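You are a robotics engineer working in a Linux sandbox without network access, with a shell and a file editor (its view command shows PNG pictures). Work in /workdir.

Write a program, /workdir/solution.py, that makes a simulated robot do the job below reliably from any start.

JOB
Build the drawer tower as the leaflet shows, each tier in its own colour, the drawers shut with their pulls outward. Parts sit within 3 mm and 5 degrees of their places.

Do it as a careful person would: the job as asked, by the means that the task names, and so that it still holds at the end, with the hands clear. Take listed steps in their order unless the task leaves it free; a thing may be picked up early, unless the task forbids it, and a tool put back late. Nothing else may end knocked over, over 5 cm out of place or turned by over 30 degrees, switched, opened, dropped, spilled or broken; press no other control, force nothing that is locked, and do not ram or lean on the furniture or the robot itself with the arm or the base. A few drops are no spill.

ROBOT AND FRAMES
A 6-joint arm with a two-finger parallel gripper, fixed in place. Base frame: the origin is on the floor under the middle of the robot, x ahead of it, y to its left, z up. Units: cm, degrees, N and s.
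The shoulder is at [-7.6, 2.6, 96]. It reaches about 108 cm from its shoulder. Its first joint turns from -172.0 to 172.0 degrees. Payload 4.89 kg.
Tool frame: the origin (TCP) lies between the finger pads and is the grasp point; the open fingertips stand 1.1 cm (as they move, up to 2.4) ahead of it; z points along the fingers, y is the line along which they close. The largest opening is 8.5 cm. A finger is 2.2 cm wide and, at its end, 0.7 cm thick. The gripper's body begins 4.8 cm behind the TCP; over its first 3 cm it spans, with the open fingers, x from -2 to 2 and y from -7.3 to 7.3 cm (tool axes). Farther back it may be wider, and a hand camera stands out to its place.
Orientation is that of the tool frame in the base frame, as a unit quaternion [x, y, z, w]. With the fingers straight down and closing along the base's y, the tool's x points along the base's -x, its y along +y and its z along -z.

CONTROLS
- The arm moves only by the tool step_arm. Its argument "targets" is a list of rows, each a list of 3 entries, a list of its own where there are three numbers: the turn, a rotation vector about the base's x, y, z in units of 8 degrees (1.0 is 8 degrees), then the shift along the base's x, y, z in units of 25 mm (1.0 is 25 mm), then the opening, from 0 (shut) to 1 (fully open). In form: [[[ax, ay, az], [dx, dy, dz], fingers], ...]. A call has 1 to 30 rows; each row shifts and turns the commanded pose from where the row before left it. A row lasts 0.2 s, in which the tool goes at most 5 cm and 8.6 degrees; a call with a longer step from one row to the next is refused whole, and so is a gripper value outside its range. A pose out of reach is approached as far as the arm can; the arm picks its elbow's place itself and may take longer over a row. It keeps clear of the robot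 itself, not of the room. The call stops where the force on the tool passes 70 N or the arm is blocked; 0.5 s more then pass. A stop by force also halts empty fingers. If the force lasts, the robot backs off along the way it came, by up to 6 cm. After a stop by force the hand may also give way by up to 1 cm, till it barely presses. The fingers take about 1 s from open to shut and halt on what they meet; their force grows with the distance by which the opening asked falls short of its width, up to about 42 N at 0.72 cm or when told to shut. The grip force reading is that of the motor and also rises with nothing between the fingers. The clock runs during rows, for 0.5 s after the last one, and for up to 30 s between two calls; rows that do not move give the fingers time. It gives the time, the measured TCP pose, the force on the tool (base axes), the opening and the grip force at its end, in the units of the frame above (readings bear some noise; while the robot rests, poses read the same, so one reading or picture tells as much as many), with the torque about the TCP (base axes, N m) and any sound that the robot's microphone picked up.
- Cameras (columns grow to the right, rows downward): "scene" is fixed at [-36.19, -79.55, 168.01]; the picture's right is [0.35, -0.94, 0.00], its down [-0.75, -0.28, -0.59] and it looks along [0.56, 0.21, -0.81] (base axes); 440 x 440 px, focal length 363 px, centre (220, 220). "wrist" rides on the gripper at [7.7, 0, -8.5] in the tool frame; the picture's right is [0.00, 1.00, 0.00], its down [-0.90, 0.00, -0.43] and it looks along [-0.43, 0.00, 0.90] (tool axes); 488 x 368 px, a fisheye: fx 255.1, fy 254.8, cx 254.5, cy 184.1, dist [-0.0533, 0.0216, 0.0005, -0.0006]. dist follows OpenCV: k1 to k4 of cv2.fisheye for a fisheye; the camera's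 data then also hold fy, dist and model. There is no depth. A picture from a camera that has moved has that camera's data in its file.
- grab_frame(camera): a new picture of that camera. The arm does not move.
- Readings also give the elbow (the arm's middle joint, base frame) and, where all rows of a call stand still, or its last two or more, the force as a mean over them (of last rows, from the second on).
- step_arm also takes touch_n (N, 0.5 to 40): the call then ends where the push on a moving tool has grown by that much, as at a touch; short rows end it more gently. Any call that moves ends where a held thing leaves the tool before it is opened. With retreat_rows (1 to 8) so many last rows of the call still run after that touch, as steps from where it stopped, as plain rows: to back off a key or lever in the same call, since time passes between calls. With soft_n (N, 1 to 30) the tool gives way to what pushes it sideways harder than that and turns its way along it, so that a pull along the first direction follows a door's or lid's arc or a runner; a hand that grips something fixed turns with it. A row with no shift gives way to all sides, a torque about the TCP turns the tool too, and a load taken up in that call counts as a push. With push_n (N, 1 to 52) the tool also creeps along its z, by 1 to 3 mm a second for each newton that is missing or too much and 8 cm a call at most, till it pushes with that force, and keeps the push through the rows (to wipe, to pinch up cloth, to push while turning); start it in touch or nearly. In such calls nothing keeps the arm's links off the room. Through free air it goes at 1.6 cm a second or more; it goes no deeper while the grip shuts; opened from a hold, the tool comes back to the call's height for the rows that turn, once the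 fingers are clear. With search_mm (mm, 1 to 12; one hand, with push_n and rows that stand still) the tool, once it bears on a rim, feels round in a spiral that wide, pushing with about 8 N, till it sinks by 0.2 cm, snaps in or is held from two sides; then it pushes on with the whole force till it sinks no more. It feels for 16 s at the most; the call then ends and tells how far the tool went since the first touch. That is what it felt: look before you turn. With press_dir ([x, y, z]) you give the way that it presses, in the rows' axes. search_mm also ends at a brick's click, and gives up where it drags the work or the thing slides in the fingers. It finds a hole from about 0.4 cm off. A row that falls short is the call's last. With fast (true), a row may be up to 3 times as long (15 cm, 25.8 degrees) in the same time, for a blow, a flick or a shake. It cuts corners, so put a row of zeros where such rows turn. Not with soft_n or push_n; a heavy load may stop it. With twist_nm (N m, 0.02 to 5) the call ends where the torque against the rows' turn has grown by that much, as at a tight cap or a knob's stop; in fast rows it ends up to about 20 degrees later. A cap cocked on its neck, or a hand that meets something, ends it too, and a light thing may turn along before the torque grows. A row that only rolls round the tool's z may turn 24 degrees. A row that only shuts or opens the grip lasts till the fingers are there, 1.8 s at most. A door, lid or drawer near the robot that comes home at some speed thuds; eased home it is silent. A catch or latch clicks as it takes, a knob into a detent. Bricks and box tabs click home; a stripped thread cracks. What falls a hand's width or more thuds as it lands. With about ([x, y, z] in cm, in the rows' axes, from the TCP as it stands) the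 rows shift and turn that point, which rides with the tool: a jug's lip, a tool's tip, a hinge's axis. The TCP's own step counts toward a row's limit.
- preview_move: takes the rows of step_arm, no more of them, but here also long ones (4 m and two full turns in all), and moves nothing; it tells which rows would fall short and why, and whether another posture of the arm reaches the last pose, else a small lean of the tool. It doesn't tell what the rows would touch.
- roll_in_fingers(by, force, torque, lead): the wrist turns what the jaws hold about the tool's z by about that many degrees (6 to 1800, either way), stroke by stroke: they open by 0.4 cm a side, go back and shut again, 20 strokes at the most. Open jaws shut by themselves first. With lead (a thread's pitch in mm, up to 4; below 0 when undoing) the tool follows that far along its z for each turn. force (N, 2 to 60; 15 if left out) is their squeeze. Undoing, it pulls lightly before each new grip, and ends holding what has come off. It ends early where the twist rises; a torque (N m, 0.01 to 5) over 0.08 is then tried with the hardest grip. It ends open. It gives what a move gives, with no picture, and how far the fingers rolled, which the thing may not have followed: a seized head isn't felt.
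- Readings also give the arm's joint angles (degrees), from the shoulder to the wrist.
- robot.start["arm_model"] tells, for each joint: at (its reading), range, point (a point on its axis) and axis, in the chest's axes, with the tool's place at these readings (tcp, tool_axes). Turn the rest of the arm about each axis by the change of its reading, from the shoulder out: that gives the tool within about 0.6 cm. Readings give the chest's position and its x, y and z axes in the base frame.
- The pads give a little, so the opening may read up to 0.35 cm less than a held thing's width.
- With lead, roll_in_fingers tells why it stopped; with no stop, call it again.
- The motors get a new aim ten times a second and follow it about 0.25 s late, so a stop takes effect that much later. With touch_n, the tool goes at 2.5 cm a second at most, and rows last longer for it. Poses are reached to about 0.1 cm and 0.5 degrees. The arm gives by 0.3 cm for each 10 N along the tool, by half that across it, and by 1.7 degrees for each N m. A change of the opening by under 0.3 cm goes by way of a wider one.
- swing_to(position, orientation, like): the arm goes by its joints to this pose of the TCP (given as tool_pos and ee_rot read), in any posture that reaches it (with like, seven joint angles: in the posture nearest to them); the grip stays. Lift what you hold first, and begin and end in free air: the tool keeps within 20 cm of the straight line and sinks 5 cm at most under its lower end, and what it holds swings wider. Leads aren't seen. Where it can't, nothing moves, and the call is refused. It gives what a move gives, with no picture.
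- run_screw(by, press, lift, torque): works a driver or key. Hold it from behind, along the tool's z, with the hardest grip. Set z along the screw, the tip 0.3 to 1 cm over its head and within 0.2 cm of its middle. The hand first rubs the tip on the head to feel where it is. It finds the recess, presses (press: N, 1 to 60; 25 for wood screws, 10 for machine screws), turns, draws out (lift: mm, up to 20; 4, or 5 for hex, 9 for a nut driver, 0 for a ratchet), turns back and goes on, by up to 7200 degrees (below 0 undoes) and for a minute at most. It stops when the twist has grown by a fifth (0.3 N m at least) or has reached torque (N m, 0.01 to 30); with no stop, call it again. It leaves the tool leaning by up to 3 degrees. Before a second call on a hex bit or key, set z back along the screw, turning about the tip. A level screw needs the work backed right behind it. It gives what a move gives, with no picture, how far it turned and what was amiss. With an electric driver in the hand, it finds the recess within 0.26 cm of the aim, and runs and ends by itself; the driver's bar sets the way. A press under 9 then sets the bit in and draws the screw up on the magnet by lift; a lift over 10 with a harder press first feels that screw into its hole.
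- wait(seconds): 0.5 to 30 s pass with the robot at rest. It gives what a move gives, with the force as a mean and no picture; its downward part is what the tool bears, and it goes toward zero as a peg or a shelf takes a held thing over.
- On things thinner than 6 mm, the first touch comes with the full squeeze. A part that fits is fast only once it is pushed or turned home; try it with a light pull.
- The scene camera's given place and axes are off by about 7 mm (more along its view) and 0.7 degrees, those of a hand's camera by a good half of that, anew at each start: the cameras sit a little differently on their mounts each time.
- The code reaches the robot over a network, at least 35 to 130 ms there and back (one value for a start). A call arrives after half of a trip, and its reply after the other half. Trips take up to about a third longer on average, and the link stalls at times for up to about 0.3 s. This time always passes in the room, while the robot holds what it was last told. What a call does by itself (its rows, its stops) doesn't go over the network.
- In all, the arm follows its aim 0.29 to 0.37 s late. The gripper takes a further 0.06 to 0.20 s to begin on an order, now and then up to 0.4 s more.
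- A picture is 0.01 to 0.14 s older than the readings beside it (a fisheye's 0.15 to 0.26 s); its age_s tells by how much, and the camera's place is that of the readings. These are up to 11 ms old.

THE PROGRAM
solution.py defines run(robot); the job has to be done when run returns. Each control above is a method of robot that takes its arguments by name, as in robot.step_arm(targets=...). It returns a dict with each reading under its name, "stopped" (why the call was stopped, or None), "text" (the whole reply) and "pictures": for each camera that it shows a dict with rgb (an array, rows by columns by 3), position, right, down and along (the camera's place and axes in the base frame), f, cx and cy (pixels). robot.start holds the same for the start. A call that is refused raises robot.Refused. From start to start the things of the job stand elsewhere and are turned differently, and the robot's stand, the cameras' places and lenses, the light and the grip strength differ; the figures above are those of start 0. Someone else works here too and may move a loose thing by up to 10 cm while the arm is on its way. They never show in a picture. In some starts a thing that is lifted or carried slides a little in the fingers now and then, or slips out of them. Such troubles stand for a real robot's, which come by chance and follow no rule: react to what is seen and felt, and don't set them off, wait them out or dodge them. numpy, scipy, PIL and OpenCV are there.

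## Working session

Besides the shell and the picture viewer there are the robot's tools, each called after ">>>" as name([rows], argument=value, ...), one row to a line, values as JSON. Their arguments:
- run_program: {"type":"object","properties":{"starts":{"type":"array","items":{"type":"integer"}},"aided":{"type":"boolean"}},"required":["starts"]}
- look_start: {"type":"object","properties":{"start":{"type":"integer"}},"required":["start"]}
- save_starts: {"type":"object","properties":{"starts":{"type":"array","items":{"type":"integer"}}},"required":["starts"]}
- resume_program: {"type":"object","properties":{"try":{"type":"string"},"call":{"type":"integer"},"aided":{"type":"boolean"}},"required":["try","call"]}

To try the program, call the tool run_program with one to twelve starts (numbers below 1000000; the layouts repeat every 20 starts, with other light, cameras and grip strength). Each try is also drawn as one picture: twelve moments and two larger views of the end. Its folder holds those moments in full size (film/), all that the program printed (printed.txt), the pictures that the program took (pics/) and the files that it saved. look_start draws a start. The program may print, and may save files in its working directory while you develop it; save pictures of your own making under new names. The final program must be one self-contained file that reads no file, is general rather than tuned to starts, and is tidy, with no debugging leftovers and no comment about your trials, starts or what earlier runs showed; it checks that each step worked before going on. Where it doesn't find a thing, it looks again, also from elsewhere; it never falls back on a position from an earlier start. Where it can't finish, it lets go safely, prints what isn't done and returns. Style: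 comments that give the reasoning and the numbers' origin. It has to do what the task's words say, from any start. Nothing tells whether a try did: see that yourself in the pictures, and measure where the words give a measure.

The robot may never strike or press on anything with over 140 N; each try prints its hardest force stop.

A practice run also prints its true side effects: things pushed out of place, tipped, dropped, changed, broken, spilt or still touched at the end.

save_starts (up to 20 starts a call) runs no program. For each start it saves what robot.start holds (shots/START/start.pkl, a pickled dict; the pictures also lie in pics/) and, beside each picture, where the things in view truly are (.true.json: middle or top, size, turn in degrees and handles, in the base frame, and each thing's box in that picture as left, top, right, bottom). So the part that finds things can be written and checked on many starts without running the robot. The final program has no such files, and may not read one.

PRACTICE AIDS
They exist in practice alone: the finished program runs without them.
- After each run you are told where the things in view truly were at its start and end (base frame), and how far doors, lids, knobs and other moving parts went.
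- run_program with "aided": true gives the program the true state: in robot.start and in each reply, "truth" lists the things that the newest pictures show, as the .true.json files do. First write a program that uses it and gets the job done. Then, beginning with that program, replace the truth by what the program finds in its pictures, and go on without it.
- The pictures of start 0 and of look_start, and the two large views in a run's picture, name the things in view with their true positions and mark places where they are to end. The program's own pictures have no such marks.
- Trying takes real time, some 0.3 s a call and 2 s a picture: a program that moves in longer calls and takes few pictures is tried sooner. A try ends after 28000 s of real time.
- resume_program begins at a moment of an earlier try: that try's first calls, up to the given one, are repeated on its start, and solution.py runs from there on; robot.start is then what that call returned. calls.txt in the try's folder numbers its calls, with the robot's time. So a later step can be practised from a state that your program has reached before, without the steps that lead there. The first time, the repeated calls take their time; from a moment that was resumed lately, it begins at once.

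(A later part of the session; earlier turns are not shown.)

```bash
cd /workdir && sed -n '/STEP 3/,/STEP 5/p' runs/054_start1124/log.txt | cut -c1-170; sed -n '/STEP 3/,/STEP 4/p' runs/054_start1113/log.txt | cut -c1-170; cat dev/off.py; cat src/65_grips.py
```

```text
STEP 3 ('wide drawer', 'pink') 218.7 call 108
plan pink wide drawer 0.0 [-20.27  29.25 106.38 135.64  90.   -16.85] [-50.65  11.71 133.29 145.    90.    72.34]
  refit 27 pink wide drawer 0.84 14.3 [-0.02 -0.02 -0.01  0.   -0.   -0.08]
  gripped 0.27 32.7 [-0.42 -0.54 -0.12] [ 0.03 -0.07 -0.08 -0.   -0.   -0.17]
  taken 28 pink wide drawer [ 0.04 -0.01  0.01  0.02 -0.17 -0.08]
  lifted 0.27 [-0.53 -0.07 -0.67] 234.7
  held 29 pink wide drawer 0.78 0.77 0.82  [-0.04  0.02  0.   -0.11  0.19 -0.12]
  held 30 pink wide drawer 0.78 0.83 0.88  [-0.01  0.01  0.02 -0.27  0.14 -0.02]
  nudge 30 [0.75 0.92] MOVED [-0.   0.2  0.1]
  track 30 pink base 0.89 [0.   0.01 0.  ]
  eased [ 0.18 -0.73  5.28  0.23 -3.04 -0.02] [ 0.4 -0.1 -1.1]
  eased [ 0.08 -0.72  4.61  0.07 -3.09 -0.02] [ 0.   1.2 -0.4]
  eased [-0.22 -0.68  4.59  0.07 -3.09 -0.02] [-0.6 -0.2 -0.5]
  eased [-0.11 -0.75  3.96 -0.12 -0.11 -0.01] [ 0.   0.2 -0.3]
  eased [ 0.07 -0.73  3.33 -0.12 -0.11 -0.01] [ 0.4  0.  -1. ]
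  eased [-0.01 -0.67  0.57  0.14  0.14 -0.01] [-0.1 -0.1 -1.3]
  seat [ 0.05 -0.08  0.65  0.14  0.14 -0.16] 0.27
  held 31 pink wide drawer 0.78 0.81 0.86  [-0.01  0.02  0.02 -0.08  0.09 -0.01]
  eased [ 0.11 -0.65  5.32 -0.11 -2.95 -0.04] [ 0.1 -0.6 -0.5]
  eased [ 0.18 -0.75  4.63 -0.11 -2.95 -0.14] [-0.7  0.6 -0.9]
  eased [-0.13 -0.67  4.63 -0.11 -2.95 -0.04] [-0.2  0.3 -1.3]
  eased [-0.22 -0.73  3.9   0.11  0.07 -0.02] [0.3 0.6 0.3]
  eased [ 0.04 -0.7   3.47  0.11  0.07 -0.02] [-0.2 -0.4 -1.4]
  eased [-0.03 -0.69  0.55  0.11  0.07 -0.02] [ 0.2  0.1 -0.9]
  seat [ 0.01 -0.05  0.65 -0.05  0.03 -0.08] 0.27
  held 32 pink wide drawer 0.78 0.82 0.87  [ 0.02 -0.01  0.   -0.32  0.04 -0.05]
  eased [ 0.17 -0.73  5.29 -0.13 -3.33 -0.09] [ 0.   0.3 -1.2]
  eased [ 0.13 -0.71  4.6   0.24 -2.88 -0.09] [-0.1 -0.4 -1.9]
  eased [-0.17 -0.73  4.61 -0.07 -2.98 -0.09] [ 0.3  0.2 -1.1]
  eased [-0.15 -0.64  3.89  0.14  0.04 -0.22] [-1.4 -1.1 -0.2]
  eased [ 0.02 -0.68  3.43  0.14  0.04 -0.22] [-0.1  0.4 -0.8]
  eased [ 0.   -0.73  0.69  0.14  0.04 -0.22] [ 0.  -0.1 -0.2]
  seat [ 0.04 -0.22  0.58  0.14  0.04 -0.22] 0.27
  held 33 pink wide drawer 0.78 0.83 0.88  [ 0.    0.02  0.01 -0.03 -0.01  0.09]
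  eased [ 0.18 -0.68  5.34  0.21 -2.9  -0.  ] [-0.1 -0.3 -0.2]
  eased [ 0.1  -0.69  4.57  0.21 -2.9  -0.  ] [-1.   0.3 -0.7]
  eased [-0.2  -0.66  4.55 -0.2  -2.93 -0.1 ] [-0.4 -0.3 -1.6]
  eased [-0.15 -0.71  3.95 -0.04 -0.01 -0.14] [-0.3 -0.1 -0.8]
  eased [ 0.08 -0.7   3.37 -0.2  -0.06 -0.14] [ 0.   0.4 -1.2]
  eased [ 0.1  -0.7   0.67  0.1  -0.22 -0.14] [ 0.5  0.1 -0.3]
  eased [-0.    0.05  0.56 -0.15 -0.21 -0.14] [-1.  -0.9 -1. ]
  seat [-0.02 -0.    0.12 -0.25 -0.16 -0.14] 0.27
  track 34 pink base 0.82 [0.02 0.06 0.34]
  check 34 pink wide drawer 0.93 [-0.01 -0.23  0.05  0.   -0.07 -0.25] ASTRAY 0.68
STEP 4 ('divider', 'yellow') 366.4 call 215
plan yellow divider 0.0 [-64.49  47.18  74.31 121.49  90.    23.69] [-46.55  17.15 126.19 143.34  90.   -14.22]
  refit 35 yellow divider 0.95 0.0 [ 0.01  0.05  0.   -0.    0.   -0.26]
  gripped 0.27 32.9 [ 0.27 -0.18  0.23] [-0.06  0.05 -0.02 -0.17  0.32  0.06]
  lifted 0.27 [ 0.03 -0.05  0.27] 388.8
  edgewise 36 yellow divider 3 5.6 [ 0.03  0.05 -0.14]  [-0.05  0.06 -0.01]
  edgewise 37 yellow divider 3 3.6 [ 0.12  0.25 -0.43] MOVED [-0.03 -0.07  0.09]
  track 37 pink base 0.81 [-0.03  0.04 -0.04]
  track 37 pink wide drawer 0.92 [-0.03 -0.05  0.02]
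  seat [-0.03  0.04 -0.06 -0.06  0.12  0.04] 0.27
  track 39 pink base 0.85 [ 0.05 -0.02 -0.05]
  track 39 pink wide drawer 0.87 [-0.07 -0.05  0.23]
  check 39 yellow divider 0.93 [-0.04  0.    0.01  0.54 -0.41 -0.37] ASTRAY 0.82
STEP 5 ('divider', 'yellow') 410.2 call 245
STEP 3 ('wide drawer', 'pink') 214.4 call 112
plan pink wide drawer 0.0 [-56.09  42.17  82.81 124.98  90.   -11.54] [-68.04  35.14  94.92 130.07  90.    78.21]
  refit 27 pink wide drawer 0.9 31.3 [ 0.    0.04  0.02  0.   -0.   -0.1 ]
  gripped 0.27 31.0 [-0.1  -0.15  0.31] [ 0.05  0.04  0.08  0.   -0.   -0.  ]
  taken 28 pink wide drawer [ 0.05 -0.02  0.06  0.04 -0.08  0.21]
  lifted 0.27 [-0.26  0.17 -0.72] 229.1
  held 29 pink wide drawer 0.71 0.74 0.79  [-0.05 -0.01 -0.   -0.38  0.13 -0.06]
  held 30 pink wide drawer 0.71 0.74 0.79  [-0.02 -0.01  0.03  0.03 -0.02 -0.21]
  nudge 30 [0.77 0.89] MOVED [0.   0.13 0.06]
  track 30 pink base 0.9 [-0.    0.03  0.05]
  eased [ 0.17 -0.69  5.29 -0.05 -3.04 -0.29] [-0.3 -0.3 -1.9]
  eased [ 0.13 -0.72  4.6  -0.05 -3.04  0.18] [-0.3 -0.2 -0.6]
  eased [-0.15 -0.74  4.62 -0.09 -3.15 -0.18] [ 0.  -0.2 -1.5]
  eased [-0.12 -0.75  3.95  0.02 -0.07 -0.17] [ 0.3 -0.6 -1. ]
  eased [-0.04 -0.73  3.43  0.02 -0.07 -0.17] [-0.3  0.8 -0.8]
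  eased [-0.02 -0.75  0.68  0.02 -0.07 -0.17] [-0.2  0.4 -0.8]
  seat [-0.05 -0.13  0.65  0.02 -0.07 -0.17] 0.27
  held 31 pink wide drawer 0.71 0.81 0.86  [ 0.01  0.04  0.03 -0.61  0.01 -0.15]
  eased [ 0.17 -0.71  5.28 -0.   -3.24  0.16] [ 0.  -0.9 -1.2]
  eased [-0.01 -0.67  4.56 -0.6  -2.82  0.27] [-0.2  0.1 -1.3]
  eased [-0.19 -0.74  4.67 -0.05 -2.99  0.27] [-0.6  1.1 -1.3]
  eased [-0.17 -0.71  3.86 -0.05  0.13  0.15] [-0.2  0.1 -2.2]
  eased [-0.01 -0.76  3.39 -0.05  0.13  0.15] [ 0.3 -0.3 -0.9]
  eased [ 0.   -0.76  0.67 -0.05  0.13  0.15] [ 0.8  1.3 -1. ]
  eased [ 0.04 -0.05  0.59 -0.16  0.16  0.04] [-1.7  1.3 -0.7]
  seat [-0.03  0.    0.15 -0.09  0.02  0.04] 0.27
  track 32 pink base 0.81 [0.03 0.02 0.41]
  check 32 pink wide drawer 0.91 [ 0.01  0.    0.05 -0.01 -0.03 -0.1 ] 
STEP 4 ('divider', 'yellow') 293.9 call 171
# offline access to saved states
exec(open('/workdir/dev/lib.py').read())
exec(open('/workdir/dev/hook.py').read().replace('Builder.look=_l',''))
def log(*a): print(*a)
class R0:
    start=None; Refused=Exception
def state(f): return load_state(f,R0())
def topmap(b,cell=.25,z=TABLE):
    k=b.kinematics; mid=k.polar(b.leaflet.middle)[1]
    ch=Chart(b.survey,k.spot(70,mid,0),55,cell)
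    size=ch.xy.shape[:2]; pts=np.c_[ch.xy.reshape(-1,2),np.full(np.prod(size),z)]
    tot=np.zeros(size+(3,)); W=np.zeros(size)
    for v,free in zip(ch.views,ch.free):
        uv,ins=v.project(pts); uv=uv.reshape(*size,2).astype(np.float32); seen=ins.reshape(size)*cv2.remap(free,uv,None,cv2.INTER_NEAREST)
        r=pts-v.camera[:3,3]; w=seen*(30*r[:,2]/(r**2).sum(1)).reshape(size)**8
        tot+=w[...,None]*v.colours(uv); W+=w
    im=(tot/(W[...,None]+1e-12)*255).clip(0,255).astype(np.uint8)[...,::-1].copy()
    def px(p): return tuple(np.round((np.asarray(p)[:2]-ch.xy[0,0])/cell).astype(int)[::-1].tolist())
    return im,px,ch
def outline(im,px,p,col):
    c=carry(p.pose,p.shape.corners); cv2.polylines(im,[cv2.convexHull(np.array([px(q) for q in c]))],True,col,1)
# ---------------------------------------------------------------------------
# Where the parts belong, and where they can be held.
# ---------------------------------------------------------------------------

def floor_of(tier):
    """Height above the table of the surface on which tier 0, 1, 2 or the top's load (3) stands."""
    return FEET + tier * TIER + PLATE


DRAWER_Y = -0.15    # shut, as the leaflet's view from above shows it: 1 mm short of the back wall
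SMALL_X = 3.1       # midway between the deck's middle rib and a side

WIDE_PLACE = shift(0, DRAWER_Y, floor_of(0))

# The leaflet's steps 1 to 11: kind, colour and place in the tower's frame.
STEPS = [
    ("base", "pink", shift(z=FEET)),
    *[("side", "pink", shift(x, 0, floor_of(0))) for x in (-SIDE_X, SIDE_X)],
    ("wide drawer", "pink", WIDE_PLACE),
    *[("divider", "yellow", shift(x, DRAWER_Y, floor_of(0) + 0.28)) for x in (-GROOVE_X, GROOVE_X)],
    ("deck", "white", shift(z=FEET + TIER)),
    *[("side", "white", shift(x, 0, floor_of(1))) for x in (-SIDE_X, SIDE_X)],
    ("deck", "blue", shift(z=FEET + 2 * TIER)),
    *[("side", "blue", shift(x, 0, floor_of(2))) for x in (-SIDE_X, SIDE_X)],
    ("top", "blue", shift(z=FEET + 3 * TIER)),
    *[("small drawer", colour, shift(x, DRAWER_Y, floor_of(tier)))
      for tier, colour in ((1, "white"), (2, "blue")) for x in (-SMALL_X, SMALL_X)],
    ("cup", "pink", shift(3.265, 2.09, floor_of(3))),
]

# For each kind: the lowest point that the fingertips may reach (x, y, z), the axis along which the
# fingers close, the width between them, and a cost for being off balance.
BACK_WALL = [(x, 4.815, 1.9, "y", 0.37, abs(x) / 2) for x in (0, -3, 3)]
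HOLDS = {
    "base": BACK_WALL,
    "deck": BACK_WALL,
    "top": [(0.86, 1.25, 0.9, "x", 0.34, 0), (0.86, -1.85, 0.9, "x", 0.34, 0.3), (2.9, -0.29, 0.9, "y", 0.34, 0.8),
            (-1.3, 4.455, 0.9, "y", 0.31, 2), (-1.3, -4.455, 0.9, "y", 0.31, 2)],
    "side": [(0, y, 1.8, "x", 0.87, abs(y) / 2) for y in (0, -2.5, 2.5)],
    "divider": [(0, y, 2.25, "x", 0.3, abs(y)) for y in (0, -2, 2)],
    "wide drawer": [(0, -4.54, 2.87, "y", 0.25, 0), (-3.9, -4.54, 2.0, "y", 0.25, 2), (3.9, -4.54, 2.0, "y", 0.25, 2),
                    (0, 4.54, 2.0, "y", 0.25, 0), (-5.84, 0, 2.0, "x", 0.25, 1), (5.84, 0, 2.0, "x", 0.25, 1)],
    # The higher hold passes over a tray's rim.
    "small drawer": [(0, y, z, "x", 5.8, abs(y) / 6 + 2 * (z - 1.3)) for y in (0, -3.2, 3.2) for z in (1.3, 1.9)]
                    + [(x, 4.54, 2.0, "y", 0.25, 2 + abs(x)) for x in (0, -0.9, 0.9)]
                    + [(0, -4.54, 2.87, "y", 0.25, 2.5),
                       (-2.755, 0, 2.0, "x", 0.25, 1.5), (2.755, 0, 2.0, "x", 0.25, 1.5)],
    "cup": [(0, 0, 3.2, axis, 4.2, 0) for axis in "xy"],
}

PEEP = 5.0      # gap through which the camera sees a part between the fingers
BALANCED = 4.1  # a drawer that stands out less than this has its weight on the deck
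HEADROOM = 7.0  # the hand rises so far to come clear of a side
LET_GO = 1.0    # how much wider than a part the fingers open to leave it
# How far a part must rise to be out of its rack, and how far it sinks into its place in the tower.
LIFT = {"side": 6.5, "divider": 4.5, "base": 3, "deck": 3, "top": 3, "wide drawer": 3, "small drawer": 3, "cup": 3}
LEAD_IN = {"side": 0.7, "divider": 3.87, "deck": 0.7, "top": 0.7, "wide drawer": 4.6, "cup": 1.6}


class Grip:
    """The tool's pose in a part's frame, with the fingers' gap when holding and when passing it.

    The hand leans only about the line along which the fingers close. Where that does not reach a far side,
    the fingers come askew by `tip` and so tip the side, as far as its tabs' play in the rack allows.
    """

    def __init__(self, hold, heading, lean, tip):
        x, y, z, _, self.width, cost = hold
        self.cost = cost + abs(lean) / 10 + abs(tip) / 2
        self.open = min(WIDEST, self.width + 1.6 + abs(tip) / 8)
        corner = 1.1 * abs(np.sin(np.radians(lean)))       # a leaning fingertip's corner dips
        # The tips move ahead as they close, so the shut fingers decide.
        self.tool = shift(x, y, z + corner) @ pointing(heading, lean) @ shift(z=-tip_ahead(self.width))
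        self.taking = turn(y=tip) @ self.tool


@functools.cache
def grips_for(kind):
    """All grips, best first."""
    def too_deep(grip):     # a box that reaches in behind the pads makes the fingers curl
        points = carry(inverse(grip.tool), SHAPES[kind].points)
        return grip.width > 1 and (points[np.abs(points[:, 0]) < 2, 2] < tip_ahead(grip.width) - 4.5).any()

    tips = range(-12, 13, 4) if kind == "side" else [0]
    leans = range(-170, 181, 10) if kind in TUMBLED else range(-50, 51, 10)
    grips = (Grip(hold, (90 if hold[3] == "x" else 0) + side, lean, tip)
             for hold in HOLDS[kind] for side in (0, 180) for lean in leans for tip in tips)
    return sorted(itertools.filterfalse(too_deep, grips), key=lambda grip: grip.cost)
```

```bash
cd /workdir && cat src/20_shapes.py src/60_arm.py
```

```text
# ---------------------------------------------------------------------------
# The kit. Sizes were measured by fitting these models to close pictures from
# many sides. Each part's x runs across the tower, y to its back and z up.
# ---------------------------------------------------------------------------

class Shape:
    """A solid made of boxes, less `cut`, plus `extra`, with points along its edges.

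    With `taper`, its foot is narrower than its top by that share.
    """

    SPACING = 0.3

    def __init__(self, solid, cut=(), extra=(), taper=0.0):
        spans = np.array([*solid, *cut, *extra], float).reshape(-1, 3, 2)
        self.grid = [np.unique(spans[:, a].round(3)) for a in range(3)]
        cells = np.stack(np.meshgrid(*[(g[1:] + g[:-1]) / 2 for g in self.grid], indexing="ij"), -1)
        self.filled = np.zeros(cells.shape[:3], bool)
        for i, span in enumerate(spans):
            inside = ((cells > span[:, 0]) & (cells < span[:, 1])).all(-1)
            self.filled[inside] = not len(solid) <= i < len(solid) + len(cut)
        self.boxes = self._merge_cells()
        self.low, self.high = self.boxes[:, 0].min(0), self.boxes[:, 1].max(0)
        self.outline = np.array([[self.low, self.high]])
        self.middle, self.radius = (self.low + self.high) / 2, length(self.high - self.low) / 2
        self.corners = np.array(list(itertools.product(*zip(self.low, self.high))))
        self.balls = balls_in(self.outline, 0.7)
        self._trace_edges()
        self.probes = self.points + 0.012 * self.outward    # just outside the boxes, to tell which points are hidden
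        self.points[:, :2] *= 1 - taper * (1 - self.points[:, 2:] / self.high[2])
        self._spot_faces()

    def _merge_cells(self):
        left, boxes = self.filled.copy(), []
        while left.any():
            low = np.argwhere(left)[0]
            high = low + 1
            for a in range(3):
                step = np.eye(3, dtype=int)[a]
                while high[a] < left.shape[a] and self.filled[tuple(map(slice, low, high + step))].all():
                    high = high + step
            left[tuple(map(slice, low, high))] = False
            boxes.append([[self.grid[a][end[a]] for a in range(3)] for end in (low, high)])
        return np.array(boxes)

    def _trace_edges(self):
        """A grid line is an outer edge where one of its four cells is filled, an inner one with three."""
        rows, padded = [], np.pad(self.filled, 1)
        for a in range(3):
            b, c = (a + 1) % 3, (a + 2) % 3
            cells = padded.transpose(a, b, c)[1:-1]
            for j, k in itertools.product(range(len(self.grid[b])), range(len(self.grid[c]))):
                first = 0
                for four, run in itertools.groupby(map(tuple, cells[:, j:j + 2, k:k + 2].reshape(-1, 4))):
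                    last = first + len(list(run))
                    begin, end = self.grid[a][first] + 0.1, self.grid[a][last] - 0.1   # corners are blurred
                    first = last
                    if sum(four) not in (1, 3) or end - begin < 0.07:
                        continue
                    outer = sum(four) == 1
                    odd = four.index(outer)
                    point, outward = np.zeros(3), np.zeros(3)
                    point[[b, c]] = self.grid[b][j], self.grid[c][k]
                    outward[[b, c]] = (np.array([odd // 2, odd % 2]) * 2 - 1) * (-1 if outer else 1)
                    count = max(1, int((end - begin) / self.SPACING))
                    for i in range(count):
                        point[a] = begin + (i + 0.5) / count * (end - begin)
                        rows.append([*point, *np.eye(3)[a], *outward, outer, a * 10000 + j * 100 + k])
        rows = np.array(rows)
        self.points, self.along, self.outward = rows[:, :3], rows[:, 3:6], rows[:, 6:9]
        self.outer = rows[:, 9] > 0
        _, self.line, counts = np.unique(rows[:, 10], return_inverse=True, return_counts=True)
        self.rarity = counts[self.line] ** -0.7     # short edges tell parts apart; long ones are everywhere

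    def _spot_faces(self):
        """Points just off the surface, to read the part's colour at."""
        spots = []
        for low, high in self.boxes:
            counts = np.maximum(1, ((high - low) / 1.2).astype(int))
            for a, side in itertools.product(range(3), (0, 1)):
                axes = [low[i] + (np.arange(counts[i]) + 0.5) / counts[i] * (high - low)[i] for i in range(3)]
                axes[a] = [high[a] + 0.02 if side else low[a] - 0.02]
                spots += itertools.product(*axes)
        spots = np.array(spots)
        self.spots = spots[box_distance(spots, self.boxes) > 0.01]


TABLE = 75.0        # height of the table's top
TRAY = 0.5          # the floor of the kit's trays lies this much higher
PLATE = 0.8         # thickness of base, decks and top
FEET = 0.2          # under the base
WALL = 4.6          # clear height of a tier
TIER = PLATE + WALL
ROUNDED = 0.03      # edges are rounded, so they appear this much lower
FACE = PLATE - ROUNDED
SIDE_X = 6.55       # middle of the side panels' slots
GROOVE_X = 2.0      # middle of the wide drawer's grooves


def slots(*middles):
    return mirrored(mirrored([(6.25, 6.85, y - 0.65, y + 0.65, -1, 1) for y in middles], 0), 1)


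def drawer(half, extra=()):
    """Origin under the middle of the box; the pull points to -y."""
    return Shape([(-half, half, -4.65, 4.65, 0, 4.2 - ROUNDED), (-1.27, 1.27, -5.97, -4.65, 2.28, 2.67)],
                 [(0.24 - half, half - 0.24, -4.42, 4.42, 0.28, 5)], extra)


FLOOR = (-7.15, 7.15, -5, 5, 0, FACE)
BACK = (-6.02, 6.02, 4.63, 5, FACE, 5.3 - ROUNDED)
RIBS = mirrored(mirrored([(x - 0.1, x + 0.1, 4.0, 4.42, 0.28, 3.35)
                          for x in (GROOVE_X - 0.32, GROOVE_X + 0.32)], 0), 1)
SHAPES = {
    "base": Shape([FLOOR, BACK], slots(1.4)),
    "deck": Shape([FLOOR, BACK, (-0.05, 0.05, -4.3, 4.63, FACE, 1.1)], slots(1.4, 3.6)),
    "top": Shape([FLOOR, (-5.82, 5.82, -4.61, 4.61, FACE, 2.4 - ROUNDED)],
                 slots(3.6) + [(-5.5, 0.69, -4.3, 4.3, FACE, 3), (1.03, 5.5, -4.3, -0.46, FACE, 3),
                               (1.03, 5.5, -0.12, 4.3, FACE, 3)]),
    # A side's origin lies under its body, between the lower tabs. The tabs are chamfered, so they look slimmer.
    "side": Shape([(-0.435, 0.435, -4.95, 4.95, 0, WALL - ROUNDED)]
                  + mirrored([(-0.18, 0.18, 3.02, 4.06, WALL - ROUNDED, WALL + 0.68), (-0.2, 0.2, 0.85, 1.95, -0.7, 0)], 1)),
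    "divider": Shape([(-0.14, 0.14, -4.3, 4.3, 0, 3.68)]),
    "wide drawer": drawer(5.94, RIBS),
    "small drawer": drawer(2.86),
    # The cup's upright corners are well rounded, so they are cut back.
    "cup": Shape([(-2.12, 2.12, -2.12, 2.12, 0, 6.2 - ROUNDED)],
                 [(-1.89, 1.89, -1.89, 1.89, 0.25, 7)] + mirrored(mirrored([(2, 3, 2, 3, -1, 7)], 0), 1), taper=0.08),
    # The leaflet is an A3 sheet with a stand behind it. Room is spared for the scene camera's or hand camera's error.
    "sheet": Shape([(-21, 21, 0, 0.3, 0, 29.7)]),
    "leaflet from afar": Shape([(-22.5, 22.5, -1.5, 3, 0, 31.2)]),
    "leaflet": Shape([(-21.6, 21.6, -0.4, 3, 0, 30.3)]),
}

# What the kit holds, in the order in which it is looked for: large and hard to mistake first.
# A deck's few edges would also fit the top, but not the other way round.
KIT = [("base", "pink", 1), ("top", "blue", 1), ("deck", "blue", 1), ("deck", "white", 1),
       ("wide drawer", "pink", 1), ("small drawer", "blue", 2), ("small drawer", "white", 2),
       ("cup", "pink", 1), ("side", "blue", 2), ("side", "white", 2), ("side", "pink", 2),
       ("divider", "yellow", 2)]

PLATES = ("base", "deck", "top")
RACKED = {"side": 3.6, "divider": 3.0}      # these cannot stand by themselves and come in racks, so far apart

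# Turns about z that leave a part looking and fitting the same.
ALIKE = {"side": (0, 180), "divider": (0, 180), "cup": (0, 90, 180, 270)}

# How the boxes may come to lie after a fall. Their open side is toward -y, where the hand comes from.
UPRIGHT, ON_BACK = np.eye(4), turn(z=180) @ turn(x=-90)
TUMBLED = {"small drawer": [ON_BACK, turn(y=90) @ ON_BACK, turn(y=-90) @ ON_BACK, turn(y=180)],
           "wide drawer": [ON_BACK], "cup": [ON_BACK]}


class Part:
    def __init__(self, kind, colour, pose):
        self.kind, self.colour, self.shape, self.pose = kind, colour, SHAPES[kind], pose
        self.facing = 0.0       # how much speaks for this end being the front
        self.place = None       # in the tower's frame, once it is built in

    def __str__(self):
        return f"{self.colour} {self.kind}"

    @property
    def middle(self):
        return carry(self.pose, self.shape.middle)

    @property
    def upright(self):
        return tilt_of(self.pose) < 45

    def at(self, pose):
        return Part(self.kind, self.colour, pose)


# ---------------------------------------------------------------------------
# Moving the arm.
# ---------------------------------------------------------------------------

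class Arm:
    """Keeps the commanded pose (the rows are relative to it) and the last readings."""

    def __init__(self, robot):
        self.robot, self.kinematics, self.mount = robot, Kinematics(robot.start), np.eye(4)
        self.opening, self.offset = min(WIDEST, robot.start["finger_gap"]), np.zeros(3)
        self.holding = 0.0      # the width of what the fingers hold
        self.read(robot.start)
        self.aim = self.pose

    def read(self, reply):
        self.reply, self.gap = reply, reply["finger_gap"]
        self.stopped = reply["stopped"] or ("is out of reach" if "out of reach" in reply["text"] else None)
        self.pose = shift(*(reply["tool_pos"] + self.offset))
        self.pose[:3, :3] = Rotation.from_quat(reply["ee_rot"]).as_matrix()
        self.joints = np.delete(reply["joint angles"], 2)
        self.force = np.array(reply.get("mean force") or reply["force"])
        if self.stopped:
            self.aim = self.pose
        log("  SOUND", reply["sound"]) if reply.get("sound") else None
        if self.holding and (self.gap < self.holding / 2 or "left the tool" in (self.stopped or "")):
            self.holding = 0.0
            log("  LOST", self.pose[:3, 3], self.gap, self.stopped)
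            raise Trouble("a part slipped out of the fingers")

    def follow(self, poses, rest=0, **options):
        """One row to each pose, then `rest` rows standing still. False if the touch asked for ended them."""
        poses = [*poses, *[poses[-1] if poses else self.aim] * rest]
        for first in range(0, len(poses), 30):
            rows = []
            for pose in poses[first:first + 30]:
                step, self.aim = between(self.aim, pose), pose
                rows.append([list(step[3:] / 8), list(step[:3] / 2.5), self.opening / WIDEST])
            self.read(self.robot.step_arm(targets=rows, **options))
            if self.stopped and "as much as was asked" not in self.stopped:
                raise Trouble(f"the arm {self.stopped}")
            if self.stopped:
                return False
        return True

    def line(self, goal, stride=3.0, rest=0, **options):
        """Straight to the goal, `stride` cm a row at most."""
        step = between(self.aim, goal)
        count = max(1, int(np.ceil(max(length(step[:3]) / stride, length(step[3:]) / 7))))
        return self.follow([blend(self.aim, goal, (i + 1) / count) for i in range(count)], rest, **options)

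    def along(self, legs, rest=0):
        """Follow legs of closely spaced poses, speeding up and slowing down gently on each."""
        rows = [self.aim]
        for leg in legs:
            path = [rows[-1], *leg]
            steps = np.array([between(a, b) for a, b in zip(path, path[1:])])
            cost = np.maximum(np.linalg.norm(steps[:, :3], axis=1) / 4.2, np.linalg.norm(steps[:, 3:], axis=1) / 7.5)
            marks = np.r_[0, np.cumsum(cost + 1e-9)]
            pace = np.r_[0.3, 0.7, np.ones(max(0, int(np.ceil(marks[-1] - 2)))), 0.7, 0.3]
            index = np.interp(np.cumsum(pace) / pace.sum() * marks[-1], marks, range(len(path)))
            low = np.minimum(index.astype(int), len(path) - 2)
            rows += [blend(path[i], path[i + 1], at - i) for i, at in zip(low, index)]
        return self.follow(rows[1:], rest)

    def settle(self, goal, within=0.05, upright=0.25):
        """The joints stick and slip by about 1 mm, so correct by the readings until the tool is there."""
        for _ in range(6):
            error = between(self.pose, goal)
            if length(error[:2]) < within and abs(error[2]) < upright and length(error[3:]) < 0.3:
                return
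            self.line(nudged(self.aim, 0.8 * error), rest=1)

    def set_fingers(self, gap):
        self.opening, self.holding = float(np.clip(gap, 0, WIDEST)), 0.0
        self.follow([], 1)

    def look(self):
        picture = self.robot.grab_frame(camera="wrist")["pictures"]["wrist"]
        return View(picture, self.mount, self.pose, self.gap)

    def agree_with_camera(self, views):
        """The tool's readings are some 0.4 mm off the camera's; views with different headings tell how."""
        slopes = np.vstack([np.c_[view.tool[:2, :3], np.eye(2)] for view in views])
        gaps = np.concatenate([view.given[:2, 3] - view.tool[:2, 3] for view in views])
        self.offset[:2] = np.linalg.lstsq(slopes, gaps, rcond=None)[0][3:].clip(-0.15, 0.15)

    def overview(self):
        return View(self.robot.grab_frame(camera="scene")["pictures"]["scene"], np.eye(4))

    def unfold(self, bearing):
        """From wherever the arm starts, bring it into the posture of Kinematics, high over the table's near edge."""
        goal = self.kinematics.joints(shift(*self.kinematics.spot(50, bearing, 106)) @ pointing(bearing))
        if self.joints[1] < -45:
            self.swing_over()
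        self.along([[self.kinematics.tool(q) for q in np.linspace(self.joints, goal, 40)[1:]]], rest=1)

    def swing_over(self):
        """Bent over backward, the arm lies beside the robot's mast, which stands at (-8.5, -18).

        With the first joint at 10 degrees the mast is 15 cm off the arm's free side. There the upper arm
        rises with the hand hanging down. Short swings keep to that way.
        """
        corners = [self.joints, (10, *self.joints[1:5], 0), (10, -30, 80, 50, 90, 0), (10, 0, 95, 95, 90, 0)]
        for begin, end in zip(corners, corners[1:]):
            for q in np.linspace(begin, end, int(np.abs(np.subtract(end, begin))[:3].max() / 45) + 2)[1:]:
                pose = self.kinematics.tool(q)
                self.read(self.robot.swing_to(position=list(pose[:3, 3]), like=list(np.insert(q, 2, 0)),
                                              orientation=list(Rotation.from_matrix(pose[:3, :3]).as_quat())))
                self.aim = self.pose
                log("swing", q, self.joints, self.stopped, self.reply["time"])
                if np.abs(self.joints - q).max() > 20:
                    raise Trouble("the arm did not swing over")
```

```bash
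cd /workdir && cat src/40_vision.py
```

```text
# ---------------------------------------------------------------------------
# Measuring: the models' edges are fitted to the edges in the hand camera's pictures.
# ---------------------------------------------------------------------------

class View:
    """One picture. `mount` is shared by all views of a camera: its error on its mount."""

    PALM_ROWS = 45      # the palm takes up so many of the hand camera's lowest rows

    def __init__(self, picture, mount, tool=None, gap=WIDEST):
        self.lens, self.tool, self.mount = picture, tool, mount
        self.given = shift(*picture["position"])
        self.given[:3, :3] = Rotation.from_matrix(
            np.column_stack([picture["right"], picture["down"], picture["along"]])).as_matrix()
        rgb = picture["rgb"].astype(np.float32)
        self.image = cv2.GaussianBlur(rgb * (0.8 / np.percentile(rgb.max(2), 90)), (0, 0), 0.6)
        self.hand = np.vstack([finger_boxes(gap), PALM - [0, 0, 0.8]]) + [[[-0.12], [0.12]]]    # the palm's rim is cut back
        self.nudge = np.eye(4)      # this picture's own small error of pose

    @property
    def camera(self):
        return self.given @ self.mount @ self.nudge

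    def imagined_from(self, tool):
        """The same camera with the tool elsewhere, to tell what it would see."""
        view = copy.copy(self)
        view.tool, view.given = tool, tool @ inverse(self.tool) @ self.given
        return view

    def pixels(self, local):
        """Pinhole or fisheye projection of points in the camera's frame."""
        lens = self.lens
        if "dist" not in lens:
            return local[:, :2] / local[:, 2:].clip(1e-6) * lens["f"] + [lens["cx"], lens["cy"]]
        off = np.hypot(local[:, 0], local[:, 1]) + 1e-9
        angle = np.arctan2(off, local[:, 2])
        scale = angle * np.polyval([*lens["dist"][::-1], 1], angle ** 2) / off
        return local[:, :2] * scale[:, None] * [lens["f"], lens["fy"]] + [lens["cx"], lens["cy"]]

    def uncovered(self):
        """1 for the pixels that the hand leaves free."""
        free = np.ones(self.image.shape[:2], np.float32)
        if self.tool is not None:
            for low, high in self.hand:
                corners = carry(inverse(self.given) @ self.tool, list(itertools.product(*zip(low, high))))
                if corners[:, 2].min() > 1:
                    cv2.fillConvexPoly(free, cv2.convexHull(self.pixels(corners).astype(np.int32)), 0)
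            free[-self.PALM_ROWS:] = 0      # too near for its corners to give its outline
        return cv2.erode(free, np.ones((15, 15)))

    def project(self, points):
        """Pixels of base-frame points, and which lie in the picture, clear of its black rim."""
        local = carry(inverse(self.camera), points)
        uv = self.pixels(local)
        inside = ((uv > 5) & (uv < np.array(self.image.shape[1::-1]) - 6)).all(1)
        return uv, inside & (local[:, 2] > 0.6 * np.linalg.norm(local, axis=1))

    def visible(self, points, parts):
        """Which points are in the picture and hidden by neither the hand nor one of the parts."""
        seen, eye = self.project(points)[1], self.camera[:3, 3]
        solids = [] if self.tool is None else [(self.tool, self.hand)]
        if seen.any():
            middle = points[seen].mean(0)
            spread, ray = np.linalg.norm(points[seen] - middle, axis=1).max(), middle - eye
            for part in parts:
                share = np.clip((part.middle - eye) @ ray / (ray @ ray), 0, 1)
                if length(eye + share * ray - part.middle) < spread + part.shape.radius:
                    solids.append((part.pose, part.shape.boxes))
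        for pose, boxes in solids:
            back = inverse(pose)
            seen[seen] = ~ray_blocked(carry(back, eye), carry(back, points[seen]), boxes)
        return seen

    def colours(self, uv):
        uv = uv.astype(np.float32)
        return cv2.remap(self.image, uv[..., 0], uv[..., 1], cv2.INTER_CUBIC, borderMode=cv2.BORDER_REPLICATE)


class Edges:
    """The edge points of some parts that one view should show."""

    CLEAR = 0.07    # a change of colour per pixel from which on an edge counts in full

    def __init__(self, view, parts, others):
        self.view, self.parts, self.picked = view, parts, []
        for part in parts:
            shape = part.shape
            # Farther than 20 cm, every second point will do.
            every = 1 if length(part.middle - view.camera[:3, 3]) < 20 else 2
            index = np.arange(0, len(shape.points), every)
            points = carry(part.pose, shape.probes[index])
            keep = view.visible(points, [*parts, *others])
            if part.kind == "divider":      # the holder hides its lower half
                keep &= points[:, 2] > TABLE + 2.6
            self.picked.append(index[keep])
        self.count = sum(map(len, self.picked))
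        if self.count:
            self.place()
            self._weigh()

    def gather(self, value):
        return np.concatenate([value(part)[index] for part, index in zip(self.parts, self.picked)])

    def place(self):
        """Where the points fall now, and how many pixels they move across their edge per cm."""
        self.points = self.gather(lambda p: carry(p.pose, p.shape.points))
        along = self.gather(lambda p: p.shape.along @ p.pose[:3, :3].T)
        camera = self.view.camera
        local = carry(inverse(camera), self.points)
        self.uv = self.view.pixels(local)
        slope = np.stack([self.view.pixels(local + 1e-3 * camera[a, :3]) - self.uv for a in range(3)], 2) * 1e3
        tangent = np.einsum("nij,nj->ni", slope, along)
        self.stretch = np.linalg.norm(tangent, axis=1) + 1e-9
        self.tangent = tangent / self.stretch[:, None]
        self.normal = self.tangent[:, ::-1] * [-1, 1]
        self.gain = np.einsum("ni,nij->nj", self.normal, slope)

    def _weigh(self):
        """Inner edges are faint, edges seen end-on say little, and close pairs blur into one."""
        self.weight = np.where(self.gather(lambda p: p.shape.outer), 1, 0.3)
        self.weight *= np.minimum(1, self.stretch / np.linalg.norm(self.gain, axis=1).clip(1e-6) * 1.3)
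        line = self.gather(lambda p: p.shape.line + 1e5 * self.parts.index(p))
        a, b = cKDTree(self.uv).query_pairs(4.5, output_type="ndarray").T
        close = ((line[a] != line[b]) & (np.abs((self.tangent[a] * self.tangent[b]).sum(1)) > 0.85)
                 & (np.abs(((self.uv[a] - self.uv[b]) * self.normal[a]).sum(1)) < 2.4))
        self.crowded = np.isin(np.arange(self.count), np.r_[a[close], b[close]])
        self.best = self.weight * np.where(self.crowded, 0.15, 1) / 0.4 ** 2     # a good point is within 0.4 px

    def jacobian(self, frame):
        """Pixels across the edge per cm and degree of a twist in `frame`."""
        R = frame[:3, :3]
        return np.c_[self.gain @ R, np.radians(np.cross(self.points - frame[:3, 3], self.gain) @ R)]

    def profiles(self, reach):
        """The change of colour across each edge point, every half pixel up to `reach` pixels away."""
        steps = np.arange(-2 * reach - 1, 2 * reach + 2) / 2
        lines = self.uv[:, None] + self.normal[:, None] * steps[:, None]
        colour = sum(self.view.colours(lines + side * self.tangent[:, None]) for side in (-1.2, 0, 1.2)) / 3
        return np.linalg.norm(colour[:, 2:] - colour[:, :-2], axis=2)

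    def match(self, reach):
        """For each point: the way to the likeliest edge in the picture, and how clear that is (0 to 1)."""
        change = self.profiles(reach + 1)
        steps = np.arange(1, change.shape[1] - 1) / 2 - reach - 1
        inner = change[:, 1:-1]
        score = ((inner >= change[:, :-2]) & (inner > change[:, 2:])) * np.sqrt(inner) * np.exp(-(steps / reach) ** 2 * 1.4)
        best, rows = score.argmax(1), np.arange(self.count)
        before, peak, after = (change[rows, best + i] for i in range(3))
        way = steps[best] + 0.25 * (before - after) / np.minimum(before - 2 * peak + after, -1e-9)
        return way, np.minimum(1, peak / self.CLEAR) * (score.max(1) > 0)

    def residuals(self, reach):
        """Ways to the edges with their least-squares weights."""
        way, clear = self.match(reach)
        robust = np.clip(1 - (way / (0.8 * reach)) ** 2, 0, 1) ** 2
        return way, self.best * clear ** 2 * robust


def edges_of(parts, views, others):
    return [edges for edges in (Edges(view, parts, others) for view in views) if edges.count >= 8]


def move(parts, frame, six):
    """Move the parts as one by a twist in `frame`; returns the frame moved along."""
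    moved = frame @ twist(six)
    for part in parts:
        part.pose = moved @ inverse(frame) @ part.pose
    return moved


def scan(parts, views, others, frame, spans):
    """Try all twists on a grid within `spans` and take the one that puts most points on edges.

    Thin walls have edges a few pixels apart, between which a plain fit would get caught.
    """
    found = edges_of(parts, views, others)
    if not found:
        return frame
    slopes = np.vstack([edges.jacobian(frame) for edges in found])
    reach = int(min(45, np.percentile(np.abs(slopes) @ spans, 80))) + 2
    change = np.vstack([edges.profiles(reach) for edges in found])
    weight = np.concatenate([edges.weight * np.where(edges.crowded, 0.5, 1) * edges.gather(lambda p: p.shape.rarity)
                             for edges in found])
    gain = change / (change + Edges.CLEAR) * weight[:, None]
    every = len(gain) // 500 + 1
    gain, slopes = np.pad(gain[::every], ((0, 0), (1, 1))), slopes[::every]
    # One step of the grid moves the points by about 1.2 px, or more if the grid would be too large.
    steps = spans * np.sqrt((slopes ** 2).mean(0)) / 1.2
    while np.prod(2 * np.ceil(steps) + 1) > 20000:
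        steps *= 0.9
    grid = np.stack(np.meshgrid(*[np.linspace(-s, s, 2 * int(np.ceil(n)) + 1) for s, n in zip(spans, steps)]), -1)
    grid = grid.reshape(-1, 6).astype(np.float32)
    scores = np.zeros(len(grid))
    for row, slope in zip(gain, slopes.astype(np.float32)):
        scores += row[np.clip((2 * (grid @ slope + reach) + 1.5).astype(int), 0, len(row) - 1)]
    scores *= 1 - 0.03 * (np.abs(grid) / np.maximum(spans, 1e-6)).max(1)    # in doubt, stay near
    return move(parts, frame, grid[scores.argmax()].astype(float))


def fit(parts, views, others, frame, sigmas, spans=None, reaches=(4, 3, 2, 2)):
    """Move the parts as one onto their edges. `sigmas` tell how far each twist in `frame` may be off."""
    prior, stiffness = frame, 1 / np.array(sigmas, float) ** 2
    if spans is not None:
        frame = scan(parts, views, others, frame, np.array(spans, float))
    found = edges_of(parts, views, others)
    for reach in reaches:
        # Points share their errors in runs along an edge, so they count a fifth each.
        normal, right = np.diag(stiffness), -stiffness * untwist(inverse(prior) @ frame)
        for edges in found:
            edges.place()
            slopes, (way, weight) = edges.jacobian(frame), edges.residuals(reach)
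            normal += 0.2 * slopes.T @ (slopes * weight[:, None])
            right += 0.2 * slopes.T @ (weight * way)
        frame = move(parts, frame, np.linalg.solve(normal, right))
    return np.sqrt(np.diag(np.linalg.inv(normal)))


def tally(parts, views, others):
    """How much of the parts' edges the pictures show within a pixel of its place, and how much they should."""
    hit = total = 0
    for edges in edges_of(parts, views, others):
        way, clear = edges.match(2)
        near = np.abs(way) < np.where(edges.crowded, 1.5, 1.0)
        weight = edges.weight * edges.gather(lambda p: p.shape.rarity)
        hit += (weight * near * np.clip(2.5 * clear - 0.35, 0, 1)).sum()
        total += weight.sum()
    return hit, total


def support(parts, views, others):
    hit, total = tally(parts, views, others)
    return hit / (total + 0.5)


def steady_fit(parts, views, others):
    """Copies of standing parts, fitted as one but held near their known place."""
    trials = [part.at(part.pose) for part in parts]
    fit(trials, views, others, parts[0].pose, (0.1, 0.1, 1e-3, 1e-3, 1e-3, 0.4), reaches=(3, 2, 2))
    return trials


def nudge_of(parts, views, others):
    """The motion by which standing parts have been pushed out of their known place.

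    A view that shows little of them can be fitted in many ways, so only a clearly better place counts.
    """
    frame, same, moved = parts[0].pose, steady_fit(parts, views, others), [part.at(part.pose) for part in parts]
    fit(moved, views, others, frame, (0.5, 0.5, 1e-3, 1e-3, 1e-3, 3), (0.8, 0.8, 0, 0, 0, 3))
    scores = support(same, views, others), support(moved, views, others)
    change = untwist(inverse(same[0].pose) @ moved[0].pose)
    clear = (np.abs(change) > (0.12, 0.12, 0.2, 1.2, 1.2, 1.2)).any() and scores[1] > scores[0] + 0.08
    log("  nudge", views[0].id, np.round(scores, 2), "MOVED", change[[0, 1, 5]]) if clear else None
    return moved[0].pose @ inverse(frame) if clear else np.eye(4)


def grip_frame(part, pads):
    """Axes at the pads' middle: y is the line along which they close, z the held part's axis that points up."""
    frame = pads.copy()
    frame[:3, 2] = max([*part.pose[:3, :3].T, *-part.pose[:3, :3].T], key=lambda axis: axis[2])
    frame[:3, 0] = np.cross(frame[:3, 1], frame[:3, 2])
    frame[:3, 1] = np.cross(frame[:3, 2], frame[:3, 0])
    frame[:3, :3] /= np.linalg.norm(frame[:3, :3], axis=0)
    return frame


def track_edgewise(part, view, frame):
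    """Fit a side or divider in the fingers, from the pose in which it was taken. True if it has moved.

    The camera sees it edge-on, so only its few short cross edges tell how it lies in its own plane.
    """
    shape, reach = part.shape, 50
    view.before = part.pose  # log
    fit([part], [view], [], frame, (1e-3, 0.08, 1e-3, 0.5, 1e-3, 0.4), (0, 0.17, 0, 0, 0, 0), (3, 2, 2))
    cross = np.abs(shape.along[:, 0]) > 0.5
    corners, first = np.unique(shape.probes[cross] * (0, 1, 1), axis=0, return_index=True)
    seen = ~ray_blocked(carry(inverse(part.pose), view.camera[:3, 3]), corners, shape.boxes)
    points = carry(part.pose, corners[seen])
    uv = view.project(points)[0]
    columns = uv[:, None] + np.arange(-2 * reach - 1, 2 * reach + 2)[:, None] * [0, 0.5]
    colour = np.mean([view.colours(columns + [across, 0]) for across in np.linspace(-1, 1, 7) * 8 * shape.high[0]], 0)
    change = np.linalg.norm(colour[:, 2:] - colour[:, :-2], axis=2)
    sharp = np.maximum(0, change - 0.8 * cv2.blur(change, (13, 1)))     # shadows change the colour slowly
    worth = sharp / (sharp + 0.012) * np.where(shape.outer[cross][first][seen], 1, 0.6)[:, None]
    if part.kind == "divider":      # it has three such edges at most, but nothing else has its colour
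        own = colour_masks(colour[:, 1:-1])[part.colour]
        for end, inward in ((uv[:, 1].argmin(), 1), (uv[:, 1].argmax(), -1)):
            worth[end] += 1.5 * (np.convolve(own[end], inward * np.sign(np.arange(8, -9, -1)) / 8, "same"))
    worth *= columns[:, 1:-1, 1] < len(view.image) - view.PALM_ROWS

    loose = 0.8 + 1.2 * abs(carry(inverse(frame), part.middle)[0])      # held off balance, it pivots more
    farthest = 2.2 if part.kind == "side" else 1.2                      # beyond that it would have left the fingers
    aside, down, pivot = (axis.ravel() for axis in np.meshgrid(
        np.arange(-12, 13) / 40, np.arange(-0.2, farthest, 0.05), np.arange(-18, 19) / 6 * loose))
    local = carry(inverse(frame), points)
    flat = (local[:, 0] + 1j * local[:, 2]) * np.exp(-1j * np.radians(pivot))[:, None] + (aside - 1j * down)[:, None]
    moved = np.dstack([flat.real, np.broadcast_to(local[:, 1], flat.shape), flat.imag])
    ways = view.project(carry(frame, moved.reshape(-1, 3)))[0][:, 1].reshape(flat.shape) - uv[:, 1]
    scores = worth[np.arange(len(uv)), np.round(2 * (ways + reach)).astype(int).clip(0, 4 * reach)].sum(1)
    # The edges are rounded, so a part that has not moved may seem 1.5 mm too high and a little turned.
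    steady = (down < 0.06) & (np.abs(pivot) < 0.7)
    scores += 0.3 * steady - 0.15 * ((aside / 0.07) ** 2 + (pivot / loose) ** 2 + np.abs(down))
    best = scores.argmax()
    log("  edgewise", view.id, part, len(uv), round(scores[best], 1), np.array([aside[best], down[best], pivot[best]]), "" if steady[best] else "MOVED", untwist(inverse(view.before) @ part.pose)[[0, 4, 5]])
    six = np.array([aside[best], 0, -down[best], 0, pivot[best], 0])
    move([part], frame, six * (1, 0, 0, 0, 0, 0) if steady[best] else six)
    return not steady[best]


def track_held(part, view, others, frame, usual):
    """Fit any other part in the fingers, from the pose in which it was last seen and had the `usual` support.

    It can only slide down, pivot if it is held off balance and, if it is a plate that has slid, droop.
    """
    lever = carry(inverse(frame), part.middle)
    swing, droop = 2.5 * lever[0], -5 * np.sign(lever[1]) * (part.kind in ("base", "deck"))
    steady = part.at(part.pose)
    fit([steady], [view], others, frame, (0.04, 0.05, 0.03, 0.4, 0.2, 0.3), reaches=(3, 2, 2))
    trials = [(support([steady], [view], others) + 0.05, steady)]
    slides = (0.2, 0.8, 1.4, 2.0) if trials[0][0] < usual else ()
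    for slide, pivot in itertools.product(slides, (0, 1, 2) if abs(swing) > 2 else (0,)):
        there = frame @ shift(z=-slide) @ turn(droop * (slide > 1), pivot * swing)
        trial = part.at(there @ inverse(frame) @ part.pose)
        loose = 0.6 + abs(droop) * (slide > 1), 1 + abs(swing) / 2
        fit([trial], [view], others, there, (0.04 + abs(swing) / 80, 0.06 + loose[0] / 30, 0.4, *loose, 0.5),
            (abs(swing) / 80, 0, 0.35, loose[0] - 0.6, loose[1], 0))
        trials.append((support([trial], [view], others), trial))
    best = max(trials, key=lambda pair: pair[0])
    log("  held", view.id, part, round(usual, 2), round(trials[0][0] - .05, 2), round(best[0], 2), "" if best is trials[0] else "MOVED", untwist(inverse(frame) @ best[1].pose @ inverse(part.pose) @ frame))
    part.pose = best[1].pose


def colour_masks(rgb):
    """Which of the kit's colours each pixel has; wide enough for any of the cameras' casts."""
    r, g, b = np.moveaxis(np.asarray(rgb, np.float32) + 0.02, -1, 0)
    most, least = np.maximum(np.maximum(r, g), b), np.minimum(np.minimum(r, g), b)
    return {"pink": (r > 1.3 * g) & (b > 1.05 * g) & (r > b),
            "blue": (b > 1.4 * r) & (g > 1.1 * r) & (b > g),
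            "yellow": (g > 1.6 * b) & (r > 0.95 * g) & (r < 1.45 * g),
            "white": (most < 1.35 * least) & (most > 0.2),
            "bright": (most < 1.35 * least) * np.clip((most - 0.45) / 0.15, 0, 1)}


def colour_share(part, views, others):
    """The share of the part's visible surface that has its colour."""
    spots, hits = carry(part.pose, part.shape.spots), [False]
    if part.kind == "divider":
        spots = spots[spots[:, 2] > TABLE + 2.6]
    for view in views:
        seen = spots[view.visible(spots, [part, *others])]
        if len(seen):
            hits += list(colour_masks(view.colours(view.project(seen)[0][None]))[part.colour][0])
    return np.mean(hits)


def resting_frame(part):
    """Level axes at the part's middle, with y along the part's own."""
    along = part.pose[:3, 1 if abs(part.pose[2, 1]) < 0.7 else 2]
    return shift(*part.middle) @ turn(z=np.degrees(np.arctan2(-along[0], along[1])))


def align(view, parts):
    """Search for the camera's error in this one view, so that no edge is taken for its neighbour."""
    trials = [part.at(part.pose) for part in parts]
    fit(trials, [view], [], shift(*np.mean([part.middle for part in parts], 0)),
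        (1, 1, 0.5, 0.2, 0.2, 0.6), (1.3, 1.3, 0.6, 0, 0, 0), (3, 2, 2))
    view.nudge = inverse(view.given @ view.mount) @ parts[0].pose @ inverse(trials[0].pose) @ view.camera


def calibrate(parts, views, reaches, height_sigma):
    """Fit the camera's mounting error together with the resting parts' places, over many views."""
    mount, size = views[0].mount, 6 + 6 * (len(parts) + len(views))
    # The mount is off by some 4 mm and 0.4 degrees, a reading by 0.3 mm and 0.06 degrees.
    stiffness = 1 / np.r_[[0.5] * 3, [0.6] * 3, [5, 5, height_sigma, 1e-3, 1e-3, 20] * len(parts),
                          ([0.03] * 3 + [0.06] * 3) * len(views)] ** 2
    for reach in reaches:
        now = np.r_[untwist(mount), np.zeros(6 * len(parts)), *[untwist(view.nudge) for view in views]]
        normal, right = np.diag(stiffness), -stiffness * now
        for i, part in enumerate(parts):
            for edges in edges_of([part], views, [p for p in parts if p is not part]):
                way, weight = edges.residuals(reach)
                if weight.sum() < 0.2 * edges.best.sum():       # the part was moved before or since this view
                    continue
                of_camera = -edges.jacobian(edges.view.camera)
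                slopes = np.c_[of_camera, edges.jacobian(resting_frame(part)), of_camera]
                index = (6 * np.array([0, 1 + i, 1 + len(parts) + views.index(edges.view)])[:, None] + range(6)).ravel()
                normal[np.ix_(index, index)] += 0.2 * slopes.T @ (slopes * weight[:, None])
                right[index] += 0.2 * slopes.T @ (weight * way)
        step = np.linalg.solve(normal, right).reshape(size // 6, 6)
        mount[:] = mount @ twist(step[0])
        for part, six in zip(parts, step[1:]):
            move([part], resting_frame(part), six)
        for view, six in zip(views, step[1 + len(parts):]):
            view.nudge = view.nudge @ twist(six)
```

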